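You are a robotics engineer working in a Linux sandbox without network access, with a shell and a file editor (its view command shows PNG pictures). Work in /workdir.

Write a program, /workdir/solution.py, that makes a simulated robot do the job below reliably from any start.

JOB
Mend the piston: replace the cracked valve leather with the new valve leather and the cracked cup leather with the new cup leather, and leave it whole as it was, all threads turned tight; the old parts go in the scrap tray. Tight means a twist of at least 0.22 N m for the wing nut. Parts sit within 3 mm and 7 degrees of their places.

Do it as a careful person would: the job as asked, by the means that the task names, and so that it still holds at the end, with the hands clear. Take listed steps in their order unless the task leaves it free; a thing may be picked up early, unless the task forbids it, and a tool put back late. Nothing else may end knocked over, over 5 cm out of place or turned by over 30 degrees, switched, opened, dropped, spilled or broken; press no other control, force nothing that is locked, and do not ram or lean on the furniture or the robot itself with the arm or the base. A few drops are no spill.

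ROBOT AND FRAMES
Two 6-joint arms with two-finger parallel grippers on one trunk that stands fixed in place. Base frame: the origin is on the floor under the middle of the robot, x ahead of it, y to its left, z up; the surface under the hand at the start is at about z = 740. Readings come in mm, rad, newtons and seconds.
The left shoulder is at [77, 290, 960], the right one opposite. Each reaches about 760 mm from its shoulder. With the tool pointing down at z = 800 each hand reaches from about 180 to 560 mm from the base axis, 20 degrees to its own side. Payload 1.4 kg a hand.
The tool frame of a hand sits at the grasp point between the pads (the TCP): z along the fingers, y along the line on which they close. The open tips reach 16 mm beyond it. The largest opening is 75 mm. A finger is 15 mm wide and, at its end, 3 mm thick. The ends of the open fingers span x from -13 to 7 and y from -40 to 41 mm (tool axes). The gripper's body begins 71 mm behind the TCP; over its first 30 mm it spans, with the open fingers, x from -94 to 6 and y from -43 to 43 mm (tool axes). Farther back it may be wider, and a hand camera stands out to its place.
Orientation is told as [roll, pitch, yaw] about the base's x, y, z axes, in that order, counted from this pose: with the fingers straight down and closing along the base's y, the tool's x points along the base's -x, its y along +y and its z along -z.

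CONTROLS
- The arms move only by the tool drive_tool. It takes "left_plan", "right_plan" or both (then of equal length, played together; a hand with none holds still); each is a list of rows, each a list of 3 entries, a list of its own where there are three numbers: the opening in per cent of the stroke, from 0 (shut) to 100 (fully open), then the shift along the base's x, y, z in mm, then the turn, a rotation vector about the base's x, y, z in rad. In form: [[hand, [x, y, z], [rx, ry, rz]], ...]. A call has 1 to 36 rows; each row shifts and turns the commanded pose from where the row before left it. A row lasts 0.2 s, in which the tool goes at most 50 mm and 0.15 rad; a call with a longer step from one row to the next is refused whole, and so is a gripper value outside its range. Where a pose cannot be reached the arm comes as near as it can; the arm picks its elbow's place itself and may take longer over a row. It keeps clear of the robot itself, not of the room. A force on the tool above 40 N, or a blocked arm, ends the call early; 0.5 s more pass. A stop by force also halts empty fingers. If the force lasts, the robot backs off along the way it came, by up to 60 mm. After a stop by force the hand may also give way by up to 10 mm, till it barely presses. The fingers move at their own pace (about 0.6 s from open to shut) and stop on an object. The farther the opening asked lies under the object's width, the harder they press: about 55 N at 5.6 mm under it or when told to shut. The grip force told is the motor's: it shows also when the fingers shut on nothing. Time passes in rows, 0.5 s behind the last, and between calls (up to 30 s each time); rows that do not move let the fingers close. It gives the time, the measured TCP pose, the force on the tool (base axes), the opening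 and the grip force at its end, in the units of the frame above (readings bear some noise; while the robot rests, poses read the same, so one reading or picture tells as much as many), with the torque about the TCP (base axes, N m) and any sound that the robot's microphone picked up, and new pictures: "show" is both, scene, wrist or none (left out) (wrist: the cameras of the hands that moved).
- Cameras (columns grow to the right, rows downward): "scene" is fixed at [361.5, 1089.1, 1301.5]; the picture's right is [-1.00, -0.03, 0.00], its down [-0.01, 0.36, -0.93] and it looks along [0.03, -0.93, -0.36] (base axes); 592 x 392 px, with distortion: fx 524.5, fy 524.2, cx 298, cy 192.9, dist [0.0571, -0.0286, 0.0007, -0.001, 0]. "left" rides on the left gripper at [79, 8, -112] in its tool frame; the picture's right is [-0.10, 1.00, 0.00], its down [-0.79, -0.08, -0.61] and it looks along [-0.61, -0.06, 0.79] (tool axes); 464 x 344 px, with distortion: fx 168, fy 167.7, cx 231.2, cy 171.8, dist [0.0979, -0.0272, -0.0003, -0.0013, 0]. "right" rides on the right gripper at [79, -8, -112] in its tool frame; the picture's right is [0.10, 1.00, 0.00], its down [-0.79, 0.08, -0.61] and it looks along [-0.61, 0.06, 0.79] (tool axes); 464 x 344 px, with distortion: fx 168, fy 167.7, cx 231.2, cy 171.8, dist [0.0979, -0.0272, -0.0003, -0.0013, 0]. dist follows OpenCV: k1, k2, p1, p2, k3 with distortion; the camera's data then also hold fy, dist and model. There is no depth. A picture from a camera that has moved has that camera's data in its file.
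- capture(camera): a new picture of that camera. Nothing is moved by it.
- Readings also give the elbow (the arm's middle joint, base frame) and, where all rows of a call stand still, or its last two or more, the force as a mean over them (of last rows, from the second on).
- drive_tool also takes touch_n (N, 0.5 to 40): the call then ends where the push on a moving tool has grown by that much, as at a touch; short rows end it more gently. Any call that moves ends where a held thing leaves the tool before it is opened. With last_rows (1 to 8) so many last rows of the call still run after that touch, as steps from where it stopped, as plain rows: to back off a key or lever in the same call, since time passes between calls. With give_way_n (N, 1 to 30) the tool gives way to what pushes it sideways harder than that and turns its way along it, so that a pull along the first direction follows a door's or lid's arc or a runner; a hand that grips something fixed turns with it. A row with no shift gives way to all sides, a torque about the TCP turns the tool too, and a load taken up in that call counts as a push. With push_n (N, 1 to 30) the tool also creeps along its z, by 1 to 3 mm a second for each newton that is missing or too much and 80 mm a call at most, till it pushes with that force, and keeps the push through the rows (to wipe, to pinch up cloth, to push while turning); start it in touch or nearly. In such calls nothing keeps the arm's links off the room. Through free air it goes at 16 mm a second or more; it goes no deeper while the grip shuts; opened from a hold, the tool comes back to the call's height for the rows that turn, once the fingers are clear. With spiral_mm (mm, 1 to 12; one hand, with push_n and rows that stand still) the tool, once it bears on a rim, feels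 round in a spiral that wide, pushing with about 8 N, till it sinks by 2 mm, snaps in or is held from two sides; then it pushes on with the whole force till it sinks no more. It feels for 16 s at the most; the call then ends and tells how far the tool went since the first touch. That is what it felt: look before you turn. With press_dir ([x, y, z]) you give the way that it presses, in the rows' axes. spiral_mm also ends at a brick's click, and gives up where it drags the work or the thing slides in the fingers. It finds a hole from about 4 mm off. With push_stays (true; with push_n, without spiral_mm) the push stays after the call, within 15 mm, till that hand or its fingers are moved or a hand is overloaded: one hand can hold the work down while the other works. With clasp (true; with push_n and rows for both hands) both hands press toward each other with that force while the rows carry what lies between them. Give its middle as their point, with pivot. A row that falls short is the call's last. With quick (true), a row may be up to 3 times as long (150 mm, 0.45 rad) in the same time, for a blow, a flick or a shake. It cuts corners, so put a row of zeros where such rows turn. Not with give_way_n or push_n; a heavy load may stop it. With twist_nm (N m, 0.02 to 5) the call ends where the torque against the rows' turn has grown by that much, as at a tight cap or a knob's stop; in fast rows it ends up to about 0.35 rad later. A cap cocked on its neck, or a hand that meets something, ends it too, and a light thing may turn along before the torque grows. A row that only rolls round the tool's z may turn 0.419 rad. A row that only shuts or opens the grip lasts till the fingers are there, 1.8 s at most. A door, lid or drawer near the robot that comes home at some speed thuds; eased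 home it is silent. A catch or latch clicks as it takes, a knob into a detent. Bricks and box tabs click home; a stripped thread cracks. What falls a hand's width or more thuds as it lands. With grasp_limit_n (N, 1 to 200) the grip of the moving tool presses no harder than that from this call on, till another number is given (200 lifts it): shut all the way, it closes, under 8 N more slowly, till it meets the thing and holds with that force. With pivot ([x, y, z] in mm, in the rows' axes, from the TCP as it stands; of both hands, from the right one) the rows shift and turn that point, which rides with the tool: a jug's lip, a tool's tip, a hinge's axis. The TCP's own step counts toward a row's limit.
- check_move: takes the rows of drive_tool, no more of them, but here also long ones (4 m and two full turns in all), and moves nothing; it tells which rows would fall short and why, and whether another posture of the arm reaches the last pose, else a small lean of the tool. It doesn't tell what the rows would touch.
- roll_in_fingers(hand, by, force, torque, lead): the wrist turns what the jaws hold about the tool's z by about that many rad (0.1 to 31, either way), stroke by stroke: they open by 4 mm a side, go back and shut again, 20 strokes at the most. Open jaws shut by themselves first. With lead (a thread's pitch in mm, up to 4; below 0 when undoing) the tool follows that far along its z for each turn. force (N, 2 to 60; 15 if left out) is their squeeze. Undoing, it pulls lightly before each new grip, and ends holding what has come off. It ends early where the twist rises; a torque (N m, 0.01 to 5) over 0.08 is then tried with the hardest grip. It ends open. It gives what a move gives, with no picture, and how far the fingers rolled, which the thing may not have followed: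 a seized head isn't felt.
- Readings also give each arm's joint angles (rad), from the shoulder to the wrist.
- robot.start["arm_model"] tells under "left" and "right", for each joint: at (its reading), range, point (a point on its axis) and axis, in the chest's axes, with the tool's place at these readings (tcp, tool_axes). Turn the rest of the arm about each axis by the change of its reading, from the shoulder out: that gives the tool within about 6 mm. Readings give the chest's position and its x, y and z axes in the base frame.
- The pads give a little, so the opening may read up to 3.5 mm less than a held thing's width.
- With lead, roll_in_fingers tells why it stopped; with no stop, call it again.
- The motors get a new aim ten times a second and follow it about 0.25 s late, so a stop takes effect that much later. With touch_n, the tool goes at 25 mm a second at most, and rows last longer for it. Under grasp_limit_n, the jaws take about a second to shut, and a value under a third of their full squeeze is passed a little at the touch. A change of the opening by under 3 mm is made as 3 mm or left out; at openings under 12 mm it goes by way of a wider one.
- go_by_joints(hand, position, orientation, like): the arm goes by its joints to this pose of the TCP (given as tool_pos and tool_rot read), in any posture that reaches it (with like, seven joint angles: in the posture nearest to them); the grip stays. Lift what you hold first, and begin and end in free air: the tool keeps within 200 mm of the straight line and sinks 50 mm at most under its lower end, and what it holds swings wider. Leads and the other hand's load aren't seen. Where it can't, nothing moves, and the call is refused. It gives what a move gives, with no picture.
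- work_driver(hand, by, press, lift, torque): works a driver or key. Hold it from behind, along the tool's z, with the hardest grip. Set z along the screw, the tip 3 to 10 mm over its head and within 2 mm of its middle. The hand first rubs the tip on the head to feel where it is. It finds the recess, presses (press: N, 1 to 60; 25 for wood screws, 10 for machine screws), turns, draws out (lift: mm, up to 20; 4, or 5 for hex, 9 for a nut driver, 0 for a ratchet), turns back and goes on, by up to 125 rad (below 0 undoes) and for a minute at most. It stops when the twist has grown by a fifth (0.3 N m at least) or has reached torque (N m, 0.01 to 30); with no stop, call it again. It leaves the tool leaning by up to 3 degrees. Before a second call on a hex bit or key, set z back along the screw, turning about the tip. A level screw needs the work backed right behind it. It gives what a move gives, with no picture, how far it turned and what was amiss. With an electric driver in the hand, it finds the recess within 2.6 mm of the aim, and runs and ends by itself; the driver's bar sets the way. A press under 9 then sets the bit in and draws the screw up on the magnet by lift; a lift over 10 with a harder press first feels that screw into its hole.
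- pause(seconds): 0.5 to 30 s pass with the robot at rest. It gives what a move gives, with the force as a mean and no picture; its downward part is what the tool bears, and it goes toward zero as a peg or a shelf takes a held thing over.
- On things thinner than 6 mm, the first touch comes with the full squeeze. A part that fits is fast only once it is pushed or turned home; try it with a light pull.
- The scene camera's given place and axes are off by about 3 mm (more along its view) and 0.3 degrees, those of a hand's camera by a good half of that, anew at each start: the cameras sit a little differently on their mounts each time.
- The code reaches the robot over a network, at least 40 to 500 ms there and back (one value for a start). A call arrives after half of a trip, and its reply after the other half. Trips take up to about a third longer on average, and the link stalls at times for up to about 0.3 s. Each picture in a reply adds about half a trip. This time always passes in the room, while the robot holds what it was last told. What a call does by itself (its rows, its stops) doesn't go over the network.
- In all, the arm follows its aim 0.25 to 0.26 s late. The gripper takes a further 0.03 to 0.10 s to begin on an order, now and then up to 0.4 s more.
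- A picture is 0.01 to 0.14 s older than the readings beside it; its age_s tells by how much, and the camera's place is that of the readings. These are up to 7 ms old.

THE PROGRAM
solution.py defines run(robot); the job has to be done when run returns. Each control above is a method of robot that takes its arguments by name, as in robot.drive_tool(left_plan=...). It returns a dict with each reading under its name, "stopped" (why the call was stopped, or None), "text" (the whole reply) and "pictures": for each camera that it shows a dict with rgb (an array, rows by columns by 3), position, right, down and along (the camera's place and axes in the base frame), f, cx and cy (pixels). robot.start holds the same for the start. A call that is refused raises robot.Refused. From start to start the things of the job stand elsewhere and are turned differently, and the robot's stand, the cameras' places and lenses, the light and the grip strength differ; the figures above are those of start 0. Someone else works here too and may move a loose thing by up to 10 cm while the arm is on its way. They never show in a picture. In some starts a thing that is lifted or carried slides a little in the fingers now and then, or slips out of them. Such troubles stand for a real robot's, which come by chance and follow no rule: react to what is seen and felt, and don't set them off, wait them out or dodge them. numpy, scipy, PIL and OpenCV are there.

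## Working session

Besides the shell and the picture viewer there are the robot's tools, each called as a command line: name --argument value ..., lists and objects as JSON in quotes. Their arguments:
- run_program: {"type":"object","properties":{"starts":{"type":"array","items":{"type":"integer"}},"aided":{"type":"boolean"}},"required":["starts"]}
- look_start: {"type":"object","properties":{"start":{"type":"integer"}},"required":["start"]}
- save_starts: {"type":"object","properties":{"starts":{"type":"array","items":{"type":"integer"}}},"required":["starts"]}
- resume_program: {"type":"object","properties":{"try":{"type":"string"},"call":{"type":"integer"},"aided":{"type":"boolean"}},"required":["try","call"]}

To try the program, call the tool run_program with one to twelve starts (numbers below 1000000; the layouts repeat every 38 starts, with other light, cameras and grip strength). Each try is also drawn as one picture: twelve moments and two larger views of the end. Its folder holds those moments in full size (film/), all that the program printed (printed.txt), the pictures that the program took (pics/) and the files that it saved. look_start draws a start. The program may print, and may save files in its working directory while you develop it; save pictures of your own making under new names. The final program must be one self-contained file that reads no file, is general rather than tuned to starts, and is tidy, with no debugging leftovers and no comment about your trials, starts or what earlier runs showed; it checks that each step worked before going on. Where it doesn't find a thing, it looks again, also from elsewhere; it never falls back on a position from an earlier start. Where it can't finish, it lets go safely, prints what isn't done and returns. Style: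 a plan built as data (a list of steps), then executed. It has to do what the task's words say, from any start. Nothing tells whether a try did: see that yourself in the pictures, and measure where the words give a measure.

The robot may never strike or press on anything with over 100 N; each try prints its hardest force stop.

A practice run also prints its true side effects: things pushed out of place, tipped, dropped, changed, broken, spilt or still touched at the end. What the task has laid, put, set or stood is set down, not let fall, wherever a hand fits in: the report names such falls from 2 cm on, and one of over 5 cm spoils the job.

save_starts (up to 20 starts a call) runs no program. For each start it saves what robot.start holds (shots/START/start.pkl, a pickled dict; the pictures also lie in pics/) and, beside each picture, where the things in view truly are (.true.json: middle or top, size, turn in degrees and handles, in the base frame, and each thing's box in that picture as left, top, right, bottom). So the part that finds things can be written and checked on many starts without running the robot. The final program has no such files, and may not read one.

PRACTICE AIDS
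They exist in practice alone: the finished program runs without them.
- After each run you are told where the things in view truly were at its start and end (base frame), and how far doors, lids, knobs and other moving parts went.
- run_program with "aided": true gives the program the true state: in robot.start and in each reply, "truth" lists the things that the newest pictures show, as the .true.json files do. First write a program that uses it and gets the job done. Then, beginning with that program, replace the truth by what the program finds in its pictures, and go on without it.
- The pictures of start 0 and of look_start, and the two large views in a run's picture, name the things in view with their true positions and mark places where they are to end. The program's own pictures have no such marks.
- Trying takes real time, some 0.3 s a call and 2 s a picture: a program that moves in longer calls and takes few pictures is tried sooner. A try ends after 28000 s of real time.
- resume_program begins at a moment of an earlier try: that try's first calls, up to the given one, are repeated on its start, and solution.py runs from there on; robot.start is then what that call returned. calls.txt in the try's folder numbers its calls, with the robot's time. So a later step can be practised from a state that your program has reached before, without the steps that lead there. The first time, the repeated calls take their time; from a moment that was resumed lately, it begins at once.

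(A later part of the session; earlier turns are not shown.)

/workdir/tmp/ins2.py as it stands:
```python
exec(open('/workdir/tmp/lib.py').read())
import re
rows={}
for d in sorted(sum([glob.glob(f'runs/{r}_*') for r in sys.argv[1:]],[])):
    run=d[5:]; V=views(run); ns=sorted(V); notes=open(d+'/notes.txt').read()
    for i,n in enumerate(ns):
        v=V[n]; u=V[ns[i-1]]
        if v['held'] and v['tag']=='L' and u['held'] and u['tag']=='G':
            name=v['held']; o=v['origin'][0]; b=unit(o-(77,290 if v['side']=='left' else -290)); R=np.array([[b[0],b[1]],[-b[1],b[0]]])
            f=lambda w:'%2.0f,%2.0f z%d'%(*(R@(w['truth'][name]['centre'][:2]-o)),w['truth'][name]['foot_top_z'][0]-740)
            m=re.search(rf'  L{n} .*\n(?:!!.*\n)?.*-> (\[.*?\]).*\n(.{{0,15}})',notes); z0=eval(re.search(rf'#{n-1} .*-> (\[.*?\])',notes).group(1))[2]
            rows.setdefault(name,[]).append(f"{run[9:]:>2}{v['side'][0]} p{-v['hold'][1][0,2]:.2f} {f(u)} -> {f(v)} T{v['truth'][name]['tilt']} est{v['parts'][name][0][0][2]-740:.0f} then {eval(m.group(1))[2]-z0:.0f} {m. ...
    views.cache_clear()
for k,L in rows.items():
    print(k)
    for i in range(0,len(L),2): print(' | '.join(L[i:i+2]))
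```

```bash
cd /workdir; cat src/e_*.py src/f_*.py
```

```text
# ---------------------------------------------------------------- moving the arms

class Link:
    """The robot's controls, with the newest readings kept."""

    def __init__(self, robot):
        self.robot = robot
        self.readings = robot.start

    def call(self, control, **arguments):
        try:
            reply = getattr(self.robot, control)(**arguments)
        except self.robot.Refused as refusal:
            raise Trouble(f"the robot refused {control}: {refusal}") from refusal
        if "left_tool_pos" in reply:
            self.readings = reply
        return reply


@cache
def hand_points(*openings):
    """Points on the fingers at these openings, and round the hand's body and camera, in the tool frame."""
    points = [(x, y, z) for x in (-100, -72, -44, -16, 16) for y in (-70, -42, -14, 14, 42, 70) for z in (-58, -110)]
    points += [(79 + 32 * np.sin(slope), y, -112 + 32 * np.cos(slope)) for slope in (0, .7, 1.4) for y in (-30, 0, 30)]
    for z in (16, 12, 6, -2, -12, -24, -36, -48):
        near, far = 7 + .065 * (16 - z), -3 - .75 * (16 - z)
        thickness = np.interp(-z, [-16, 18, 38, 48], [2.5, 6.5, 13.3, 20])
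        section = [(near, 0), (near, thickness), ((near + far) / 2, .7 * thickness), (far, 0), (far, 2.5)]
        points += [(x, side * (opening / 2 + y), z) for x, y in section for opening in openings for side in (-1, 1)]
    return np.array(points)


class Arm:
    """One arm. Poses given to it and by it are true ones: its learnt error is allowed for."""
    STROKE = 75.
    TREMOR = np.array([.008, .014, -.019, .018, .014, .014])

    def __init__(self, link, scene, side):
        self.link, self.scene, self.side = link, scene, side
        self.sign = 1 if side == "left" else -1
        start = link.robot.start
        self.kinematics = Kinematics(start["arm_model"][side], np.array(start["chest position"]))
        picture = start["pictures"][side]
        axes = turn(turn_vector(np.array([picture["right"], picture["down"], picture["along"]]).T))
        self.mount = self.reading.inverse() @ Pose(picture["position"], axes)
        self.opening = self.STROKE
        self.command = self.reading
        self.gain, self.settled_angles = 1., self.angles
        self.calibrated = self.hold_known = False
        self.grasp = self.hold = self.clasped = self.clasped_higher = None

    def read(self, name):
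        return np.array(self.link.readings[f"{self.side}_{name}"], float)

    @property
    def reading(self):
        return Pose(self.read("tool_pos"), Rotation.from_euler("xyz", self.read("tool_rot")).as_matrix() @ FINGERS_DOWN)

    @property
    def angles(self):
        return self.read("joint angles")[Kinematics.JOINTS]

    @property
    def width(self):
        return float(self.read("grip_width"))

    @property
    def loaded(self):
        """Whether the part that was taken is still between the fingers."""
        return bool(self.hold) and self.width > .55 * self.clasped.width

    @property
    def pose(self):
        return self.reading.nudged(self.scene.error(self, self.angles))

    def aim(self, pose):
        """What the readings must be for the tool to be truly at this pose."""
        return pose.nudged(-self.scene.error(self, self.kinematics.inverse(pose)[0]))

    def spare(self, pose):
        """How far inside the arm's reach a pose is."""
        return self.kinematics.inverse(self.aim(pose))[1]

    def rows(self, twists):
        opening = 100 * self.opening / self.STROKE
        return {self.side + "_plan": [[opening, twist[:3].tolist(), twist[3:].tolist()] for twist in twists]}

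    def drive(self, twists, **options):
        """Runs rows of shifts and turns; returns why they ended early, or None."""
        for first in range(0, len(twists), 36):
            before, batch = self.angles, twists[first:first + 36]
            reply = self.link.call("drive_tool", **self.rows(batch), **options)
            self.scene.fade(self, norm(self.angles - before))
            ended = reply["stopped"] or next((f"{key}: {reply[key]}" for key in reply if "out of reach" in key), None)
            if ended:
                self.command, self.gain = self.reading, 3.
                return ended
            for twist in batch:
                self.command = self.command.nudged(twist)
        return None

    def follow(self, poses, pace=30., spin=.14, shake=False, rest=0, **options):
        """Goes through the poses at pace mm a row; returns why the move ended early, or None.

        A small shake of the joints keeps their friction from holding the tool off its way; over the rest rows
        at the end it dies away.
        """
        twists, last = [], self.command
        for aim in map(self.aim, poses):
            twist = last.twist_to(aim)
            count = int(max(norm(twist[:3]) / pace, norm(twist[3:]) / (.06 if shake else spin))) + 1
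            twists += [twist / count] * count
            last = aim
        sway = np.r_[[.6 * shake] * len(twists), np.linspace(.6 if shake else 1, 0, rest)]
        sway = np.diff(np.r_[0, sway[:-1] * (-1) ** np.arange(len(sway) - 1), 0])
        tremor = self.kinematics.forward(self.kinematics.inverse(last)[0])[1] @ self.TREMOR
        if spin > .15:
            options["quick"] = True
        return self.drive(np.r_[twists, np.zeros((rest, 6))] + sway[:, None] * tremor, **options)

    def go(self, *poses, **manner):
        ended = self.follow(poses, **manner)
        if self.hold and not self.loaded:
            raise Trouble(f"the {self.scene.in_hand.name} slipped out of the fingers")
        if ended:
            raise Trouble(f"the {self.side} arm was held up ({ended})")

    def bulk(self):
        """Points on the hand and its load, in the tool frame."""
        if self.hold:
            corners = self.scene.in_hand.corners[::3]
            return np.r_[hand_points(round(self.width)), self.hold(corners), self.hold(corners * (.4, .4, 1))]
        return hand_points(round(self.width), round(self.opening))

    def above(self, pose):
        """The pose, raised till the hand and its load are well clear of everything."""
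        return pose + max(15 - self.scene.terrain().headroom(pose(self.bulk()), 14), 0) * UP

    def rise(self):
        self.go(self.above(self.pose), pace=3, shake=True, rest=3)

    def travel(self, goal):
        """Goes to the free air over a pose: up as far as need be, across by the joints, and down."""
        kinematics, terrain, bulk = self.kinematics, self.scene.terrain(), self.bulk()
        start, goal = self.pose, self.above(goal)
        for height in max(start.p[2], goal.p[2]) + np.arange(0, 130, 8):
            first, last = (kinematics.nearest(self.aim(end + (height - end.p[2]) * UP)) for end in (start, goal))
            way = [kinematics.forward(angles)[0].nudged(self.scene.error(self, angles))
                   for angles in np.linspace(first, last, int(norm((last - first) * (18, 12, 9, 3, 6, 7.5))) + 2)]
            if all(terrain.headroom(pose(bulk), 14) > 12 for pose in way):
                break
        self.go(*way, goal)

    def settle(self, pose, within=1.5):
        """Brings the tool to rest at a pose in free air, and learns how far off its command it comes to lie."""
        for _ in range(4):
            self.go(pose, pace=8, rest=13)
            doubt = self.gain + .1 + 3 * norm(self.angles - self.settled_angles)
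            self.gain, self.settled_angles = doubt / (doubt + 1), self.angles
            miss = self.command.twist_to(self.reading)
            self.command = self.command.nudged(self.gain * miss)
            if norm(miss * (1, 1, 1, 30, 30, 10)) < within:
                return

    def lower(self, pose, leeway):
        """Goes gently down to a pose, and checks that nothing has held the tool up by more than leeway."""
        self.go(pose, pace=3, shake=True, rest=6)
        if self.reading.p[2] - self.command.p[2] > leeway:
            raise Trouble(f"the {self.side} hand does not go down to its place")

    def grip(self, opening, force=200):
        """Moves the fingers and waits till they stand."""
        self.opening = opening
        for _ in range(4):
            self.drive(np.zeros((1, 6)), grasp_limit_n=force)
            if abs(self.width - opening) < 3 or self.read("grip_force") > 3:
                return

    def clasp(self, part, grip, pose):
        """Shuts the fingers on a part, the tool having been sent to this pose."""
        self.grip(0, part.squeeze)
        self.clasped, self.clasped_higher = grip, self.pose.p[2] - pose.p[2]
        if not -9 < self.width - grip.width < 5:
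            raise Trouble(f"the fingers did not close on the {part.name}")

    def take_over(self, part, pose):
        """Lifts a part that was clasped from this pose, and looks how it is held."""
        self.grasp = pose + self.clasped_higher * UP
        self.hold, self.scene.in_hand = self.grasp.inverse() @ part.pose, part
        self.hold_known, part.squash = False, max(self.clasped.width - self.width, 0)
        self.scene.on_rod.pop(part, None)
        self.rise()
        self.look()

    def let_go(self, opening):
        """Opens the fingers and draws the hand up. What it held has to be looked for."""
        part = self.scene.in_hand
        if part:
            part.pose, part.sure, part.squash = self.pose @ self.hold, False, 0.
            if not self.loaded:
                floor = self.scene.terrain().height(part.pose.p, 15)
                part.pose = Pose([*part.pose.p[:2], floor], turn(part.pose.yaw * UP))
        self.hold = self.scene.in_hand = None
        self.grip(min(opening, self.STROKE))
        self.rise()
        self.grip(self.STROKE)

    def look(self):
        """Takes a picture, and by it locates the hand, its load and the things in view."""
        picture = self.link.call("capture", camera=self.side)["pictures"][self.side]
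        if not self.calibrated and not self.hold:
            self.calibrate(View(picture, self.mount, self.width))
        view = View(picture, self.mount, self.width)
        if self.hold:
            self.check_hold(view)
        self.scene.locate(self, view)
        self.scene.review(view)
        return view

    def calibrate(self, view):
        """Finds how the camera sits on the hand from where the fingers show."""
        fingers = finger_outline(self.width)
        fit = fit_outline([view], lambda pose, eye: fingers, Pose([0, 0, 0]), [2.5] * 3 + [.002] * 3, (8, 5, 3, 2), 0)
        if fit.agreement > .6:
            self.mount, self.calibrated = fit.pose.inverse() @ self.mount, True

    def check_hold(self, view):
        """Finds how a part sits in the fingers: as it was taken, unless it has plainly slid down or tipped."""
        part, view.eye = self.scene.in_hand, self.grasp @ self.mount
        outline, before = self.scene.outline(part), self.grasp @ self.hold
        fit = fit_outline([view], outline, before, Scene.SLID if self.hold_known else Scene.SNUG)
        tipped = fit_outline([view], outline, fit.pose, Scene.LOOSE)
        if tipped.agreement > max(fit.agreement + .27, .6):
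            fit = tipped
        view.agreements[part] = fit.agreement
        moved = norm(before.twist_to(fit.pose) * (1, 1, 1, 20, 20, 0)) > 1.5
        if fit.agreement > (SURE if self.hold_known else SEEN) and (moved or not self.hold_known):
            self.hold = self.grasp.inverse() @ fit.pose
            self.hold_known |= fit.agreement > SURE + .1

# ---------------------------------------------------------------- choosing how to take and put a part

BODY_FRONT, TABLE_BACK = 175., 570.
EASY_PITCHES = (.15, .3, .45, .6, .75)
ALL_PITCHES = np.arange(-.7, .95, .1)
# At a greater pitch the hand camera sees a held part too flat to tell where its hole is.
STEEPEST_THREADING = .66


def strain(arm, pose, terrain, points, lift=50.):
    """How awkward a pose is for an arm: infinite where it is out of reach or the hand's points would hit something."""
    points = pose(points)
    if points[:, 0].min() < BODY_FRONT or terrain.headroom(points, 2) < -.2:
        return np.inf
    spare = min(arm.spare(pose), arm.spare(pose + lift * UP))
    if spare < 4:
        return np.inf
    cramped = sum(terrain.headroom(points, margin) < -.2 for margin in (4, 7, 11))
    swing, pitch = wrap(pose.yaw - arm.kinematics.bearing(pose.p)), np.arcsin(-pose.R[2, 0])
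    return (12 / spare + .7 * cramped + .3 * swing ** 2 + 2 * (pitch - .3) ** 2
            + max(points[:, 0].max() - TABLE_BACK, 0) / 100)


def pinch(point, yaw, pitch, depth, roll=0.):
    """The tool's pose when its pads close on a point and its tips reach depth below that."""
    axes = turn(roll * np.array([np.cos(yaw), np.sin(yaw), 0])) @ grip_axes(yaw, pitch)
    from_tip = (depth - 4 * abs(np.sin(pitch))) / (np.cos(pitch) + .375 * np.sin(pitch))
    return Pose(point - axes @ (2 - .375 * from_tip, 0, 16 - from_tip), axes)


def vantage(arm, spot, height, swing=0.):
    """A pose from which the hand camera sees a spot on the table."""
    bearing = arm.kinematics.bearing(np.array(spot))
    for back in np.arange(0, 900, 10):
        place = np.r_[spot[:2], TABLE + height] - back * height / 150 * np.array([np.cos(bearing), np.sin(bearing), 0])
        pose = Pose(np.maximum(place, (300, -np.inf, 0)), grip_axes(bearing + swing, min(.1 + back / 200, .65)))
        if arm.spare(pose) > 15 and place[0] < TABLE_BACK - 30:
            break
    return pose


@dataclass
class Taking:
    """A way to take a part. work_out sets its pose and cost by where things are now."""
    arm: Arm
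    part: Part
    grip: Grip
    yaw: float
    pitch: float
    slack: float

    def work_out(self, terrain):
        self.grip, yaw = min(self.part.grips(), key=lambda way: abs(wrap(way[1] - self.yaw)) + (way[0] != self.grip))
        self.opening = min(self.grip.width + self.slack, Arm.STROKE)
        point, axis = self.part.pose(self.grip.height * UP), self.part.pose.R[:, 2]
        roll = np.arctan((np.sin(yaw) * axis[0] - np.cos(yaw) * axis[1]) / np.copysign(abs(axis[2]) + .01, axis[2]))
        points = hand_points(self.grip.width, self.opening)
        self.pose = pinch(point, yaw, self.pitch, self.grip.depth, roll)
        lack = np.clip(1.5 - terrain.headroom(self.pose(points), 2), 0, self.grip.depth - 1.3)
        self.pose = pinch(point, yaw, self.pitch, self.grip.depth - lack, roll)
        self.cost = np.inf if abs(roll) > .32 else strain(self.arm, self.pose, terrain, points)
        self.cost += .3 * lack + 3 * abs(roll) + 8 / self.slack
        return self


@dataclass
class Spot:
    """A place for a part's middle to rest over, in the frame of a landmark."""
    landmark: Thing
    point: np.ndarray
    cost: float = 0.
    on_rod: bool = False


@dataclass
class Putting:
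    """A way to put a part on a spot, turned to axes. work_out sets its pose and cost by where things are now."""
    arm: Arm
    part: Part
    width: float
    hold: Pose
    spot: Spot
    axes: np.ndarray

    def work_out(self, terrain):
        hold = self.arm.hold or self.hold
        resting = self.spot.landmark.pose @ self.part.resting(self.spot.point, self.axes) @ hold.inverse()
        self.opening = min(self.width + 11, Arm.STROKE)
        points = hand_points(self.width, self.opening)
        lack = np.clip(1 - terrain.headroom(resting(points), 2), 0, 3 if self.spot.on_rod else 12)
        self.pose = resting + lack * UP
        self.cost = strain(self.arm, self.pose, terrain, points) + .2 * lack + self.spot.cost
        return self


def cheapest(ways):
    return min((way for way in ways if way.cost < np.inf), key=lambda way: way.cost, default=None)


def rod_spots(scene, part):
    return [Spot(scene.stand, part.loose_level * UP, on_rod=True)]


def tray_spots(scene, part):
    """Places towards the tray's ends, on its floor or else on what lies there."""
    points = np.array([(x, y, 0.) for x in (-14, 14) for y in (-40, -31, 31, 40)])
    points[:, 2] = scene.terrain(part).height(scene.tray.pose(points), part.radius + 2) - TABLE
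    return [Spot(scene.tray, point, 3. * (point[2] > Tray.FLOOR + 1)) for point in points]


def table_spots(scene, part):
    """Free places on the table between the robot and the stand, where both arms reach."""
    points = np.array([(x, y, TABLE) for x in range(310, 411, 20) for y in range(-200, 201, 20)])
    points = points[scene.terrain(part).height(points, part.radius + 24) == TABLE]
    costs = norm(points[:, :2] - (370, scene.stand.pose.p[1] / 2), axis=1) / 100
    return [Spot(scene.stand, scene.stand.pose.inverse()(points[k]), costs[k]) for k in np.argsort(costs)[:12:2]]


def plan_putting(arm, part, width, hold, spots, terrain):
    """The easiest way to put a part on one of the spots: upright, or off the rod as nearly upright as may be."""
    ways = [Putting(arm, part, width, hold, spot, turn((part.home_yaw + yaw) * UP)).work_out(terrain)
            for spot in spots for yaw in YAWS]
    if any(spot.on_rod for spot in spots):
        for way in ways[::12]:
            way.cost -= .5
        return cheapest(ways) if hold.R[2, 2] < -np.cos(STEEPEST_THREADING) else None
    for pitch in sorted(ALL_PITCHES, key=lambda pitch: -(grip_axes(0, pitch) @ hold.R)[2, 2]):
        if cheapest(ways):
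            break
        ways = [Putting(arm, part, width, hold, spot, grip_axes(yaw, pitch) @ hold.R).work_out(terrain)
                for spot in spots for yaw in YAWS[::2]]
    return cheapest(ways)


def plan_taking(arms, part, spots, terrain, thorough):
    """The way to take a part from which it is put on one of the spots most easily, or None."""
    pitches = np.arange(-.7, .9, .04) if thorough else ALL_PITCHES if part.pose.tilt > .5 else EASY_PITCHES
    ways = [Taking(arm, part, grip, yaw, pitch, slack).work_out(terrain) for arm in arms for grip, yaw in part.grips()
            for pitch in pitches for slack in ((10, 6) if thorough else (18, 10))]
    sequels, chosen = {}, None
    for way in sorted(ways, key=lambda way: way.cost):
        if way.cost >= (chosen.cost if chosen else np.inf):
            break
        hold = way.pose.inverse() @ part.pose
        kind = way.arm, *np.round(hold.R[:, 2] * 8)
        if kind not in sequels:
            putting = plan_putting(way.arm, part, way.grip.width, hold, spots, terrain)
            sequels[kind] = putting.cost + 12 * Pose(UP, putting.axes).tilt if putting else np.inf
        way.cost += sequels[kind]
        chosen = cheapest(filter(None, [chosen, way]))
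    return chosen


def stroke_pose(arm, hub, yaw, pitch):
    """The tool's pose on the nut's hub. Where the arm is too short for it, the hand leans a little to the shoulder."""
    pose = pinch(hub, yaw, pitch, WingNut.HUB.depth)
    lean = np.clip((10 - arm.spare(pose)) / 250, 0, .06)
    return pose.swung(hub, turn(arm.kinematics.bearing(hub) * UP) @ (0, -lean, 0))


def plan_strokes(arms, nut, terrain):
    """The arm, pitch and middle yaw with which the nut is turned by half turns most easily."""
    hub, points = nut.pose(nut.HUB.height * UP), hand_points(nut.HUB.width, NutTurner.OPENING)

    def cost(way):
        arm, pitch, middle = way
        poses = [stroke_pose(arm, hub, middle + swing, pitch) for swing in np.linspace(-1.65, 1.65, 7)]
        return sum(strain(arm, pose, terrain, points, 15) + 60 * abs(pose.R[2, 1]) for pose in poses)

    chosen = min(((arm, pitch, arm.kinematics.bearing(hub) + swing) for arm in arms
                  for pitch in (.2, .25, .3, .4, .5) for swing in (-.25, -.1, 0, .1, .25)), key=cost)
    if cost(chosen) == np.inf:
        raise Trouble("no arm can turn the wing nut")
    return chosen
```

```bash
cd /workdir; cat src/g_*.py; cat dev/log.py dev/spy.py | head -150
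```

```text
# ---------------------------------------------------------------- the job

class NutTurner:
    """Turns the wing nut on the rod by its hub, half a turn a stroke. Turning to the left undoes it."""
    OPENING = 62.
    TIGHT = .3

    def __init__(self, arm, pitch, middle, nut):
        self.arm, self.pitch, self.middle, self.nut, self.scene = arm, pitch, middle, nut, arm.scene
        self.level, self.yaw = self.scene.on_rod[nut].p[2], middle
        arm.opening = self.OPENING
        arm.travel(self.pose(middle, self.level))
        self.inspect(nut.UPRIGHT)
        arm.travel(self.pose(middle, self.level))

    def pose(self, yaw, level):
        return stroke_pose(self.arm, self.scene.stand.pose((level + self.nut.HUB.height) * UP), yaw, self.pitch)

    def inspect(self, attitudes):
        """Looks how the wings stand, and whether the nut is as high as its turns say."""
        fit = self.scene.fit_on_rod(self.nut, [self.arm.look()], self.level, attitudes)
        if fit.agreement < SEEN + .1:
            self.nut.sure = False
            del self.scene.on_rod[self.nut]
            raise Trouble("the wing nut does not show on the rod")
        seen = self.scene.stand.pose.inverse() @ fit.pose
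        self.level = np.clip(self.level, seen.p[2] - 1.5, seen.p[2] + 1.5)
        self.scene.mount(self.nut, self.level, seen.yaw)

    def swing(self, yaw, rise=0., press=0., spin=.3, **options):
        """Swings the hand round the rod; returns why it ended early, or None."""
        count = int(abs(yaw - self.yaw) / (spin - .01)) + 2
        way = np.linspace((self.yaw, self.level - press), (yaw, self.level - press + rise), count)[1:]
        ended = self.arm.follow([self.pose(*station) for station in way], spin=spin, **options)
        self.yaw = self.middle + wrap(self.arm.pose.yaw - self.middle) if ended else yaw
        if ended and "torque grew" not in ended:
            raise Trouble(f"the hand was held up at the wing nut ({ended})")
        return ended

    def seize(self, sense):
        """Takes the hub anew, as far back as a stroke in this sense can begin."""
        def start():
            return self.middle + wrap(self.nut.pose.yaw - self.middle + .15 * sense, np.pi) - .15 * sense

        self.arm.grip(self.OPENING)
        self.swing(start())
        self.inspect([self.scene.on_rod[self.nut].R])
        if abs(start() - self.yaw) > .3:
            self.swing(start())
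        self.yaw = start()
        self.arm.settle(self.pose(self.yaw, self.level), 2)
        self.arm.clasp(self.nut, self.nut.HUB, self.pose(self.yaw, self.level))

    def turn_to(self, yaw, **manner):
        begun = self.yaw
        ended = self.swing(yaw, (yaw - begun) * THREAD_PITCH / (2 * np.pi), **manner)
        self.level = np.clip(self.level + (self.yaw - begun) * THREAD_PITCH / (2 * np.pi), self.nut.level,
                             self.nut.loose_level)
        self.scene.mount(self.nut, self.level, self.yaw - self.scene.stand.pose.yaw)
        return ended

    def undo(self):
        """Turns the nut till a light pull shows it free of the thread; it stays in the fingers."""
        for _ in range(22):
            self.seize(1)
            self.turn_to(self.middle + np.pi / 2)
            if self.level > self.nut.loose_level - 1:
                height = self.arm.pose.p[2]
                self.arm.follow([self.pose(self.yaw, self.level + 14)], pace=1.5, shake=True, rest=4)
                if self.arm.pose.p[2] > height + 6 or self.arm.width < 8:
                    self.arm.take_over(self.nut, self.pose(self.yaw, self.level))
                    return
                self.arm.go(self.pose(self.yaw, self.level))
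        raise Trouble("the wing nut does not come off")

    def twist(self):
        return self.arm.read("wrist_torque")[2]

    def tighten(self):
        """Runs the nut down and turns it on in small steps till it bears the twist; tells whether it did."""
        running = []
        for _ in range(24):
            self.seize(-1)
            starting, ending = self.level > self.nut.loose_level - 1.4, self.level < self.nut.level + 2.4
            stopped = self.turn_to(self.middle - np.pi / 2, press=3 * starting, spin=.14 if starting or ending else .3,
                                   twist_nm=self.TIGHT)
            idle = max(np.median(running), .05) if running else .12
            if not stopped and self.twist() < idle + .12:
                running.append(self.twist())
                continue
            borne = 0
            for yaw in np.arange(self.yaw - .025, max(self.yaw - .9, self.middle - 1.72), -.025):
                self.turn_to(yaw, spin=.14)
                borne += self.twist() > idle + self.TIGHT
                if borne == 3 or self.twist() > idle + 1.6 * self.TIGHT:
                    self.arm.grip(self.OPENING)
                    self.arm.rise()
                    self.inspect(self.nut.UPRIGHT)
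                    return self.level < self.nut.level + 1.5
        return False


class Mender:
    """The robot's skills for this job. One arm works at a time, while the other waits at its side."""
    LOOKOUTS = [(400, 150), (400, -150), (300, 0), (520, 0), (500, 280), (500, -280), (300, 300), (300, -300),
                (640, 140), (640, -140)]

    def __init__(self, robot):
        self.nut, self.seat = WingNut("wing nut", BRASS), Seat("valve seat", BRASS)
        self.old_cup, self.new_cup = CupLeather("cracked cup leather", GREY), CupLeather("new cup leather", TAN)
        self.old_valve = ValveLeather("cracked valve leather", GREY)
        self.new_valve = ValveLeather("new valve leather", TAN)
        self.scene = Scene([self.nut, self.seat, self.old_cup, self.old_valve, self.new_cup, self.new_valve])
        for part in (self.old_valve, self.seat, self.old_cup, self.nut):
            self.scene.mount(part, part.level)
        link = Link(robot)
        self.arms = [Arm(link, self.scene, side) for side in ("left", "right")]
        self.at_work = list(self.arms)

    def use(self, arm):
        """Sends every arm but this one to wait at its side."""
        for other in [other for other in self.at_work if other is not arm]:
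            other.opening = Arm.STROKE
            other.travel(Pose([290, other.sign * 420, 960], grip_axes(other.sign * .4, 0)))
        self.at_work = [arm] if arm else []
        return arm

    def glance(self, arm):
        """Takes a picture and searches it for the landmarks that are missing."""
        view = arm.look()
        for mark in self.scene.landmarks:
            if not mark.sure and self.scene.discover(mark, view):
                self.scene.locate(arm, view)
        return view

    def look_at(self, spot, height, swing=0., arm=None):
        arm = self.use(arm or min(self.arms, key=lambda arm: self.remoteness(arm, spot)))
        arm.travel(vantage(arm, spot, height, swing))
        return self.glance(arm)

    def search(self, spot, height):
        """Looks at a spot from three sides, and searches these pictures for whatever is missing."""
        views = [self.look_at(spot, height, swing) for swing in (-.9, 0, .9)]
        for part in self.scene.parts:
            if not part.sure:
                self.scene.seek(part, views)

    def remoteness(self, arm, spot):
        return 0 if arm.hold else norm(arm.kinematics.points[0, :2] - spot[:2]) + 150 * (arm not in self.at_work)

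    def survey(self):
        """Finds the stand with each hand's camera, and looks at it from several sides to learn that arm's error."""
        for arm in self.arms:
            spots = [spot for spot in self.LOOKOUTS if spot[1] * arm.sign >= 0]
            if not any(self.look_at(spot, 230, arm=arm).agreements.get(self.scene.stand, 0) > SURE for spot in spots):
                raise Trouble("the piston is nowhere to be seen")
            for swing in (-.7, .7):
                self.look_at(self.scene.stand.pose.p, 140, swing, arm)
        for thing in (self.scene.tray, self.new_valve, self.new_cup):
            self.find(thing)
        return True

    def find(self, thing):
        """Looks where a thing was or seems to be, and all over the table, till it is plainly seen."""
        last = thing.pose.p[:2] if thing.pose else np.array(self.LOOKOUTS[0])
        lookouts, tried = sorted(self.LOOKOUTS, key=lambda spot: norm(last - spot)), []
        while not thing.sure:
            if thing.pose and len(tried) < 6 and all(norm(thing.pose.p - place) > 20 for place in tried):
                tried.append(thing.pose.p)
                self.search(thing.pose.p, 110)
            elif lookouts:
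                self.search(lookouts.pop(0), 170)
            else:
                raise Trouble(f"the {thing.name} is nowhere to be seen")

    def confirm(self, way, thing, leeway):
        """Looks again at the thing that a way of taking or putting goes by; returns the corrected pose of the tool."""
        planned = way.pose
        self.glance(way.arm)
        if not thing.sure:
            raise Trouble(f"the {thing.name} is no longer where it was")
        shift = norm(way.work_out(self.scene.terrain(way.part)).pose.p - planned.p)
        if shift > (leeway if way.cost < np.inf else 4):
            raise Trouble(f"the way chosen for the {way.part.name} no longer fits")
        return way.pose

    def take(self, taking):
        arm, part = self.use(taking.arm), taking.part
        arm.opening = taking.opening
        arm.travel(taking.pose)
        arm.settle(arm.above(self.confirm(taking, part, 25)), 2)
        arm.lower(taking.pose, 6)
        arm.lower(self.confirm(taking, part, 6), 5)
        arm.clasp(part, taking.grip, taking.pose)
        arm.take_over(part, taking.pose)

    def put(self, arm, places):
        """Puts what an arm holds on one of the places, lets go and looks how it lies."""
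        part, terrain = self.scene.in_hand, self.scene.terrain()
        putting = plan_putting(arm, part, arm.clasped.width, arm.hold, places(self.scene, part), terrain)
        if not putting:
            raise Trouble(f"the {part.name} cannot be put down as it is held")
        arm.travel(putting.pose)
        arm.settle(arm.above(self.confirm(putting, putting.spot.landmark, 25)), 3)
        if putting.spot.on_rod:
            self.thread(putting)
        else:
            arm.lower(putting.pose + -1.5 * UP, 11)
        arm.let_go(putting.opening)
        self.scene.verify(part, self.glance(arm))
        self.find(part)

    def thread(self, putting):
        """Slips a held part down the rod. Where its hole misses the rod's end, it is lifted and aimed a little aside.

        The aims spiral outward, most widely along the camera's line of sight. They fall a little short, since the
        soft arm stretches when the part bears on the rod.
        """
        arm, part = putting.arm, putting.part
        entry = ROD_TOP - part.bore - part.loose_level
        short = turn(arm.kinematics.bearing(putting.pose.p) * UP) @ (-1, 0, 0)
        for peck in range(30):
            arm.go(putting.pose + (entry + 7) * UP, pace=3, shake=True, rest=4)
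            spread = np.sqrt(peck) * np.array([1.15 * np.cos(2.4 * peck), .6 * np.sin(2.4 * peck), 0])
            aside = short + turn(putting.pose.yaw * UP) @ (spread + (.5, 0, 0))
            mouth = self.confirm(putting, self.scene.stand, 25) + entry * UP + aside
            arm.settle(mouth + 5 * UP, 1)
            arm.go(mouth + -8 * UP, pace=1, shake=True, rest=6)
            arm.look()
            if part.pose(part.bore * UP)[2] < TABLE + ROD_TOP - 3.7:
                arm.lower(putting.work_out(self.scene.terrain()).pose + -1.5 * UP + aside / 2, 6.5)
                return
        raise Trouble(f"the {part.name} does not go on the rod")

    def bring(self, part, places):
        """Brings a part to one of the places or, if no arm can do that at once, to where that will be easier."""
        for thing in self.scene.others(part):
            if not thing.sure:
                self.search(thing.pose.p, 150)
        self.find(part)
        terrain = self.scene.terrain(part)
        for goal, thorough in ((places, False), (table_spots, False), (table_spots, True)):
            taking = plan_taking(self.arms, part, goal(self.scene, part), terrain, thorough)
            if taking:
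                self.take(taking)
                self.put(taking.arm, goal)
                return
        part.sure = part in self.scene.on_rod
        raise Trouble(f"no hand can get at the {part.name}")

    def recover(self):
        """Draws the hands up after trouble, and sets down what they still hold."""
        for arm in self.at_work:
            if arm.loaded:
                arm.rise()
                self.put(arm, table_spots)
            elif arm.hold or arm.opening < 8:
                arm.let_go(max(arm.width + 12, 30))
            else:
                arm.rise()

    def give_up(self):
        """Sets down what is held and draws the hands clear, as far as that can be done."""
        for action in (self.recover, self.recover, self.withdraw):
            try:
                action()
            except Trouble as trouble:
                print(f"While letting go: {trouble}.")

    def nut_turner(self):
        arm, pitch, middle = plan_strokes(self.arms, self.nut, self.scene.terrain(self.nut))
        return NutTurner(self.use(arm), pitch, middle, self.nut)

    # The steps of the plan. Each tells whether its aim is met, and is called again till it is.

    def lay_aside(self, part):
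        self.find(part)
        if part is self.nut and part in self.scene.on_rod:
            turner = self.nut_turner()
            part.home_yaw = self.scene.on_rod[part].yaw
            turner.undo()
            self.put(turner.arm, table_spots)
        elif not self.lies_aside(part):
            self.bring(part, table_spots)
        return self.lies_aside(part)

    def lies_aside(self, part):
        return norm((part.middle - self.scene.stand.pose.p)[:2]) > 55 and part.pose.tilt < .5

    def scrap(self, part):
        self.find(part)
        self.find(self.scene.tray)
        if not self.scene.tray.holds(part):
            self.bring(part, tray_spots)
        return self.scene.tray.holds(part)

    def fit(self, part):
        self.find(part)
        if part not in self.scene.on_rod:
            self.bring(part, rod_spots)
        return part in self.scene.on_rod

    def tighten(self):
        return self.fit(self.nut) and self.nut_turner().tighten()

    def check_scrap(self, *parts):
        self.look_at(self.scene.tray.pose.p, 130)
        return all([self.scrap(part) for part in parts])

    def withdraw(self):
        self.use(None)
        return True


@dataclass
class Step:
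    aim: str
    skill: object
    parts: tuple = ()


def make_plan(mender):
    return [
        Step("find the piston, the new leathers and the scrap tray", mender.survey),
        Step("take off the wing nut", mender.lay_aside, (mender.nut,)),
        Step("put the cracked cup leather in the scrap tray", mender.scrap, (mender.old_cup,)),
        Step("take off the valve seat", mender.lay_aside, (mender.seat,)),
        Step("put the cracked valve leather in the scrap tray", mender.scrap, (mender.old_valve,)),
        Step("put the new valve leather on the rod", mender.fit, (mender.new_valve,)),
        Step("put the valve seat back", mender.fit, (mender.seat,)),
        Step("put the new cup leather on the rod", mender.fit, (mender.new_cup,)),
        Step("put the wing nut back", mender.fit, (mender.nut,)),
        Step("turn the wing nut tight", mender.tighten),
        Step("see that the cracked leathers lie in the tray", mender.check_scrap, (mender.old_cup, mender.old_valve)),
        Step("draw the hands clear", mender.withdraw),
    ]


def carry_out(mender, step):
    """Tries a step till it has worked; tells whether it did."""
    troubled = False
    for _ in range(9):
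        try:
            if troubled:
                mender.recover()
            troubled = False
            if step.skill(*step.parts):
                return True
        except Trouble as trouble:
            print(f"While trying to {step.aim}: {trouble}.")
            troubled = True
    return False


def run(robot):
    mender = Mender(robot)
    plan = make_plan(mender)
    while plan and carry_out(mender, plan[0]):
        plan.pop(0)
    if plan:
        mender.give_up()
        print("Not done: " + "; ".join(step.aim for step in plan) + ".")
    else:
        print("The piston is mended.")
import pickle, zlib, time, traceback
np.set_printoptions(precision=2,suppress=True,linewidth=170)
NOTES=[]
def note(*a): NOTES.append(' '.join(str(x) for x in a))
class Rec:
    def __init__(s,r): s.r=r; s.start=r.start; s.Refused=r.Refused; s.log=[('start',{},r.start)]; s.truth={}; s.views=[]; s.keep(r.start)
    def keep(s,o):
        for t in o.get('truth') or []:
            if 'centre' in t: s.truth[t['name']]=t
    def __getattr__(s,n):
        def f(**k):
            o=getattr(s.r,n)(**k); s.log.append((n,k,o)); s.keep(o)
            h='left' if 'left_plan' in k or 'left' in (k.get('hand'),k.get('camera')) else 'right'
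            if n!='capture' and h+'_tool_pos' in o:
                rows=k.get(h+'_plan'); 
                d='' if not rows else f"{len(rows)}r g{rows[-1][0]*.75:.0f} d{np.sum([r[1] for r in rows],0).round(1)} rz{sum(r[2][2] for r in rows):.2f}"
                ex=[(a,b) for a,b in o.items() if not a.startswith(('left_','right_','chest')) and 'allow' not in a and a not in('t','text','truth','pictures','stopped')]
                note(f"   #{len(s.log)-1} t{o['t']} {h[0]} {d}",{a:b for a,b in k.items() if 'plan' not in a} or '','->',o[h+'_tool_pos'],'F',o[h+'_ft_force'],'Tz',o[h+'_wrist_torque'][2],'w',o[h+'_grip_width'],o[h+'_grip_force'],o['stopped'] or '',ex or '')
            elif n=='capture': note(f"   #{len(s.log)-1} capture {k['camera']}")
            return o
        return f
def logged(fn):
    def run(robot):
        global REC
        REC=Rec(robot)
        try: fn(REC)
        except Exception: note(traceback.format_exc()); print(traceback.format_exc()[-300:])
        finally:
            if not getattr(robot,'__dict__',{}).get('replay'):
                open('notes.txt','w').write('\n'.join(NOTES)+'\n'); REC.log[0][1]['views']=REC.views; pickle.dump(REC.log,open('log.pkl','wb'))
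    return run
def tr(name):
    t=REC.truth.get(name); return t and (t['centre'],t['yaw'],t['tilt'],t['foot_top_z'])
class Replay:
    """gives the logged replies for the first n calls, then the live robot"""
    def __init__(s,live,path,n):
        s.live=live; s.L=pickle.load(open(path,'rb')); s.n=n; s.i=0; s.start=s.L[0][2]
        s.Refused=live.Refused if live else type('Refused',(Exception,),{}); s.replay=live is None
    def __getattr__(s,name):
        def f(**k):
            s.i+=1
            if s.i<=s.n and s.i<len(s.L):
                assert s.L[s.i][0]==name,('replay diverged',s.i,name,s.L[s.i][0])
                return s.L[s.i][2]
            if s.live is None: raise SystemExit
            return getattr(s.live,name)(**k)
        return f
def resumed(fn,path,n):
    inner=logged(fn)
    return lambda robot: inner(Replay(robot,path,n))
SHORT={"piston's stand":'st','scrap tray':'tr','peg board':'bd','wing nut':'nut','valve seat':'seat','cracked cup leather':'ocup','cracked valve leather':'oval','new cup leather':'ncup','new valve leather':'nval'}
HOOK=[None]; ORIGIN=[]
def report(arm,view,tag):
    sc=arm.scene; out=[]
    if not ORIGIN and 'wing nut' in REC.truth: ORIGIN.append(np.array(REC.truth['wing nut']['centre'][:2]))
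    off=np.r_[sc.stand.pose.p[:2]-ORIGIN[0],0] if ORIGIN and sc.stand.pose else np.zeros(3)
    for k,a in view.agreements.items():
        s=f"{SHORT[k.name]}{'' if k.sure else '?'}{'*' if k is sc.in_hand else ''} {a:.2f}"; t=REC.truth.get(k.name)
        if t and k.pose:
            e=(k.middle if isinstance(k,Part) else k.pose.p)-off-t['centre']
            if isinstance(k,Part):
                s+=f"({e[0]:.0f},{e[1]:.0f},{e[2]:.0f})"+(f"T{np.degrees(k.pose.tilt):.0f}/{t['tilt']}" if t['tilt']>2 or k.pose.tilt>.04 else '')
                if k.sure and norm(e)>10: s+='WRONG'
            elif norm(e[:2])>5: s+=f"({e[0]:.0f},{e[1]:.0f})"+('WRONG' if k.sure and norm(e[:2])>14 else '')
        if k is sc.in_hand: s+=f'z{k.pose.p[2]-740:.1f}'
        out.append(s)
    note(f'  {tag}{len(REC.log)-1} {arm.side[0]}',' '.join(out))
    P=lambda p:p and (p.p,p.R); n=len(REC.log)-1
    REC.views.append(dict(n=n,tag=tag,side=arm.side,pic=REC.log[-1][2]['pictures'][arm.side],mount=P(arm.mount),width=arm.width,eye=P(view.eye),stand=sc.state[42:45].copy(),marks=[P(m.pose) for m in sc.landmarks],truth=dict(REC.truth),origin=ORIGIN[:1],
            parts={p.name:(P(p.pose),p.sure,p in sc.on_rod) for p in sc.parts},held=sc.in_hand and sc.in_hand.name,hold=P(arm.hold),grasp=P(arm.grasp)))
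    if HOOK[0]: HOOK[0](arm,view,tag,len(REC.log)-1)
def spy(cls,name,before=None,after=None):
    f=getattr(cls,name)
    def g(*a,**k):
        if before: before(*a,**k)
        r=f(*a,**k)
        if after: after(r,*a,**k)
        return r
    setattr(cls,name,g)
INGLANCE=[0]
spy(Arm,'look',after=lambda v,a: INGLANCE[0] or report(a,v,'L'))
spy(Mender,'glance',before=lambda m,a: INGLANCE.__setitem__(0,1),after=lambda v,m,a:(INGLANCE.__setitem__(0,0),report(a,v,'G')))
spy(Mender,'take',before=lambda m,t: note(' TAKE',t.part.name,t.arm.side,f'yaw {t.yaw:.2f} pitch {t.pitch:.2f} slack {t.slack} cost {t.cost:.1f}',t.pose.p,tr(t.part.name)))
spy(Mender,'put',before=lambda m,a,p: note(' PUT',p.__name__,a.hold.p,a.hold.R[:,2]))
spy(Arm,'clasp',after=lambda r,a,p,g,q: note(' CLASP',a.width,a.read('grip_force'),f'dz {a.clasped_higher:.1f}',tr(p.name)))
spy(Arm,'let_go',before=lambda a,o: note(' LETGO lag',round(a.reading.p[2]-a.command.p[2],1),a.scene.in_hand and tr(a.scene.in_hand.name)))
spy(Scene,'fit_on_rod',after=lambda r,s,p,v,l,at: note(f'  {SHORT[p.name]} on rod {r.agreement:.2f} level {l:.1f} seen {r.pose.p[2]-740:.1f} yaw {np.degrees(r.pose.yaw):.0f}',tr(p.name)))
def err(sc,p,pose):
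    t=REC.truth.get(p.name)
    if not pose: return ''
    if not t or not ORIGIN: return f"{pose.p} T{np.degrees(pose.tilt):.0f}"
    e=pose(p.height/2*UP)-np.r_[sc.stand.pose.p[:2]-ORIGIN[0],0]-t['centre']
    return f"({e[0]:.0f},{e[1]:.0f},{e[2]:.0f})T{np.degrees(pose.tilt):.0f}/{t['tilt']}"+('WRONG' if p.sure and (norm(e)>9 or (p.SIDED and abs(np.degrees(pose.tilt)-t['tilt'])>12)) else '')
spy(Scene,'seek',after=lambda f,s,p,v: note(f"  seek {SHORT[p.name]} sure {p.sure} {f.agreement:.2f} ev {f.evidence:.0f}",[(round(a,2),c) for a,c in f.shown.values()],'ONROD' if p in s.on_rod else err(s,p,f.pose)))
spy(Scene,'verify',after=lambda f,s,p,v: note(f"  verify {SHORT[p.name]} sure {p.sure}",err(s,p,p.pose)))
_print=print
def print(*a):
    note('!!',*a); _print(f'#{len(REC.log)-1}',' '.join(map(str,a)).replace('While trying to ','')[-90:])
_carry=carry_out
def carry_out(m,s):
    global M; M=m
    note('STEP',s.aim,'t',m.arms[0].link.readings['t'],'#',len(REC.log)-1); return _carry(m,s)
main=run
run=logged(main)
```

```bash
cd /workdir; for r in runs/022_*; do echo -n "$(basename $r): "; awk '/STEP turn the wing nut tight/{f=1} /STEP see that/{f=0} f' $r/notes.txt | grep '^   #' | grep -o 'Tz [-0-9.]* w [0-9.]*' | tail -14 | awk '{printf "%s(%d) ", $2,$4}'; echo; done; python3 tmp/ins2.py 022 | tail -40; grep -h WRONG runs/022_*/notes.txt | cut -c1-160 | head -20
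```

```text
022_start10: 0.05(16) -0.04(61) -0.03(61) -0.03(61) 0.0(16) -0.02(16) 0.1(16) 0.27(16) 0.33(16) 0.37(16) 0.42(16) 0.45(16) 0.02(62) 0.02(62) 
022_start12: 0.32(16) 0.03(61) -0.05(61) -0.01(61) 0.01(61) -0.03(61) -0.04(16) -0.09(16) 0.02(16) 0.19(16) 0.34(16) 0.59(16) 0.02(62) -0.05(62) 
022_start19: 0.02(16) -0.11(16) 0.15(16) 0.33(16) 0.32(16) 0.29(16) 0.44(16) 0.3(16) 0.17(16) 0.52(16) 0.38(16) 0.49(16) 0.02(62) -0.02(62) 
022_start20: -0.02(61) -0.02(16) 0.02(16) 0.04(61) -0.05(61) -0.01(61) 0.01(16) -0.01(16) 0.13(16) 0.44(16) 0.41(16) 0.42(16) 0.0(61) 0.02(61) 
022_start24: -0.01(61) -0.01(61) 0.01(16) -0.07(16) 0.08(16) 0.14(16) 0.12(16) 0.19(16) 0.28(16) 0.45(16) 0.47(16) 0.56(16) 0.02(62) -0.02(62) 
022_start28: 0.04(16) -0.02(61) -0.01(61) -0.03(61) 0.0(16) -0.16(16) -0.01(16) 0.17(16) 0.31(16) 0.4(16) 0.53(16) 0.4(16) 0.07(62) -0.02(62) 
022_start32: 0.04(62) -0.04(62) -0.03(62) -0.07(16) -0.22(16) -0.03(16) 0.14(16) 0.28(16) 0.31(16) 0.39(16) 0.44(16) 0.44(16) 0.08(62) -0.01(62) 
022_start35: 0.05(16) 0.14(16) 0.18(16) 0.24(16) 0.36(16) 0.24(16) 0.46(16) 0.41(16) 0.3(16) 0.23(16) 0.33(16) 0.42(16) 0.07(62) -0.05(62) 
022_start37: -0.06(62) 0.03(62) -0.04(16) 0.03(16) 0.16(16) 0.2(16) 0.24(16) 0.34(16) 0.33(16) 0.39(16) 0.52(16) 0.42(16) 0.07(62) 0.01(62) 
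022_start4: -0.05(61) -0.03(61) 0.04(16) -0.03(16) 0.18(16) 0.26(16) 0.27(16) 0.35(16) 0.38(16) 0.26(16) 0.41(16) 0.36(16) 0.03(62) -0.01(62) 
022_start6: 0.01(61) -0.1(61) -0.01(61) 0.03(16) 0.01(16) 0.26(16) 0.25(16) 0.26(16) 0.39(16) 0.34(16) 0.4(16) 0.42(16) 0.05(62) -0.07(62) 
022_start9: 0.04(16) 0.01(61) -0.02(61) 0.02(61) -0.01(16) -0.06(16) 0.26(16) 0.26(16) 0.4(16) 0.4(16) 0.29(16) 0.43(16) 0.02(61) -0.02(61) 
new valve leather
10l p0.56 -1, 1 z74 ->  1, 1 z62 T0 est63 then -33 LETGO lag 2.1  | 12l p0.43  0, 1 z80 -> -1,-1 z64 T0 est64 then -35 LETGO lag 1.3 
19l p0.56  0,-1 z78 -> -1, 1 z63 T0 est63 then -33 LETGO lag 1.7  | 20l p0.43 -1,-1 z76 ->  0, 0 z64 T1 est64 then -34 LETGO lag 1.7 
24l p0.43  1,-1 z78 ->  0, 0 z66 T0 est66 then -35 LETGO lag 3.8  | 28l p0.30  1,-3 z79 ->  2,-2 z71 T1 est73 then 4          
28l p0.30 -0,-3 z75 ->  1,-1 z62 T0 est64 then -32 LETGO lag 2.1  | 32l p0.30  2, 1 z79 ->  2, 2 z71 T1 est71 then 6          
32l p0.30  0, 1 z76 -> -1, 1 z63 T1 est63 then -33 LETGO lag 2.5  | 35l p0.43  1,-1 z79 ->  0, 0 z64 T0 est64 then -34 LETGO lag 1.8 
37l p0.43 -1,-0 z79 -> -1, 1 z64 T0 est64 then -34 LETGO lag 1.1  |  4l p0.56 -0,-1 z78 ->  0, 0 z64 T0 est65 then -34 LETGO lag 1.7 
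 6l p0.56  1,-1 z78 ->  1,-0 z70 T0 est70 then 4           |  6l p0.56 -1, 0 z73 ->  0, 0 z64 T0 est65 then -35 LETGO lag 2.7 
 9r p0.29  0,-1 z79 ->  2,-2 z71 T1 est70 then 5           |  9r p0.29 -1,-2 z76 ->  1,-2 z71 T1 est70 then 5          
 9r p0.29 -2,-2 z75 -> -1,-1 z64 T0 est63 then -34 LETGO lag 1.0 
valve seat
10r p0.30  0,-1 z79 -> -0,-1 z62 T0 est62 then -28 LETGO lag 1.9  | 12r p0.44 -2, 1 z77 -> -1, 0 z63 T0 est63 then -29 LETGO lag 1.3 
19r p0.30 -2,-1 z79 -> -1, 0 z64 T1 est63 then -30 LETGO lag 1.6  | 20r p0.30 -1,-2 z78 -> -1,-1 z63 T1 est63 then -29 LETGO lag 2.2 
24l p0.30 -3, 1 z78 -> -1, 0 z64 T1 est62 then -29 LETGO lag 1.4  | 28r p0.30  0,-1 z81 -> -1,-0 z64 T0 est63 then -29 LETGO lag 1.5 
32l p0.30 -1, 0 z78 -> -1, 1 z65 T0 est64 then -30 LETGO lag 2.3  | 35l p0.44 -2,-1 z81 -> -1, 1 z65 T1 est64 then -30 LETGO lag 2.1 
37r p0.29 -2,-1 z78 -> -1,-1 z64 T0 est63 then -28 LETGO lag 2.7  |  4r p0.30 -1, 0 z79 -> -0,-1 z63 T1 est62 then -29 LETGO lag 2.1 
 6l p0.30 -2,-0 z79 -> -1,-1 z62 T0 est60 then -27 LETGO lag 1.8  |  9r p0.30 -1, 1 z78 -> -1,-1 z64 T0 est63 then -28 LETGO lag 3.4 
new cup leather
10r p0.43 -3,-4 z70 -> -0,-2 z60 T0 est57 then 9           | 10r p0.43 -2,-2 z69 -> -1,-3 z60 T0 est57 then 9          
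10r p0.43 -3,-3 z68 ->  0,-4 z60 T0 est57 then 8           | 10r p0.43 -4,-3 z68 -> -1,-0 z57 T0 est54 then -12 LETGO lag 2.8 
12l p0.30  1, 1 z67 ->  1,-1 z53 T0 est53 then -12 LETGO lag 1.9  | 19r p0.36  1, 0 z68 ->  1, 0 z59 T1 est58 then 6          
19r p0.36  0, 1 z65 ->  0, 1 z60 T1 est58 then 8           | 19r p0.36  1,-0 z66 ->  4, 1 z59 T1 est58 then 7          
19r p0.36  0, 0 z66 ->  2, 1 z59 T2 est58 then 7           | 19r p0.36  0,-1 z65 -> -0,-1 z53 T2 est52 then -12 LETGO lag 0.8 
20r p0.22  0, 0 z69 -> -1,-0 z51 T3 est52 then -10 LETGO lag 1.7  | 24l p0.55 -0,-1 z70 ->  0, 0 z56 T0 est55 then -14 LETGO lag 2.2 
28r p0.27  0,-1 z68 -> -0,-2 z58 T3 est58 then 8           | 28r p0.27 -1, 1 z65 -> -2,-1 z58 T3 est58 then 8          
28r p0.27 -1,-0 z66 ->  1,-2 z58 T3 est58 then 10          | 28r p0.27 -1,-0 z67 ->  1, 1 z54 T3 est54 then -13 LETGO lag 0.9 
32l p0.55  2,-2 z66 -> -1, 1 z51 T1 est52 then -10 LETGO lag 3.0  | 35l p0.56  0,-2 z70 -> -1,-1 z53 T1 est53 then -12 LETGO lag 1.7 
37r p0.43  1, 0 z71 -> -1, 1 z53 T0 est52 then -11 LETGO lag 1.0  |  4r p0.44  0,-1 z69 -> -1,-0 z53 T1 est53 then -10 LETGO lag 3.2 
 6r p0.44 -0,-2 z68 -> -1,-1 z52 T0 est51 then -10 LETGO lag 2.4  |  9r p0.43  2,-0 z69 ->  3,-2 z60 T1 est59 then 5          
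 9r p0.43 -1,-1 z64 ->  1,-1 z56 T0 est55 then -14 LETGO lag 2.3 
wing nut
10r p0.43  0,-4 z77 ->  0, 0 z65 T0 est66 then -0 LETGO lag 2.9  | 12l p0.29  0, 0 z80 ->  0, 0 z65 T0 est64 then 0 LETGO lag 0.8 
19r p0.18 -0,-1 z76 ->  0, 0 z65 T0 est65 then 0 LETGO lag 1.5  | 20r p0.29 -1,-2 z80 ->  0, 0 z65 T0 est63 then -0 LETGO lag 0.0 
24l p0.43  1, 3 z77 ->  0, 0 z65 T0 est64 then -0 LETGO lag 1.0  | 28r p0.29 -1,-0 z79 ->  0, 0 z65 T0 est64 then 0 LETGO lag 0.4 
32r p0.29 -2,-3 z80 ->  0, 0 z66 T1 est64 then -1 LETGO lag -0.1 | 35l p0.43 -2, 1 z74 ->  0, 0 z66 T0 est66 then -1 LETGO lag 1.3 
37r p0.28  0,-1 z79 ->  0, 0 z65 T0 est64 then -0 LETGO lag 0.5  |  4r p0.29  1,-2 z79 ->  0, 0 z65 T0 est65 then -0 LETGO lag 2.1 
 6r p0.43  1,-4 z77 ->  0, 0 z65 T0 est64 then -0 LETGO lag 1.4  |  9r p0.28 -1,-2 z78 ->  0, 0 z65 T0 est63 then 0 LETGO lag 1.2 
  G245 r bd 0.83(7,-1) ncup 0.58(6,8,0)WRONG
  G3 l st 0.91 tr 0.89(-9,-1) bd 0.86(13,-7)WRONG
```

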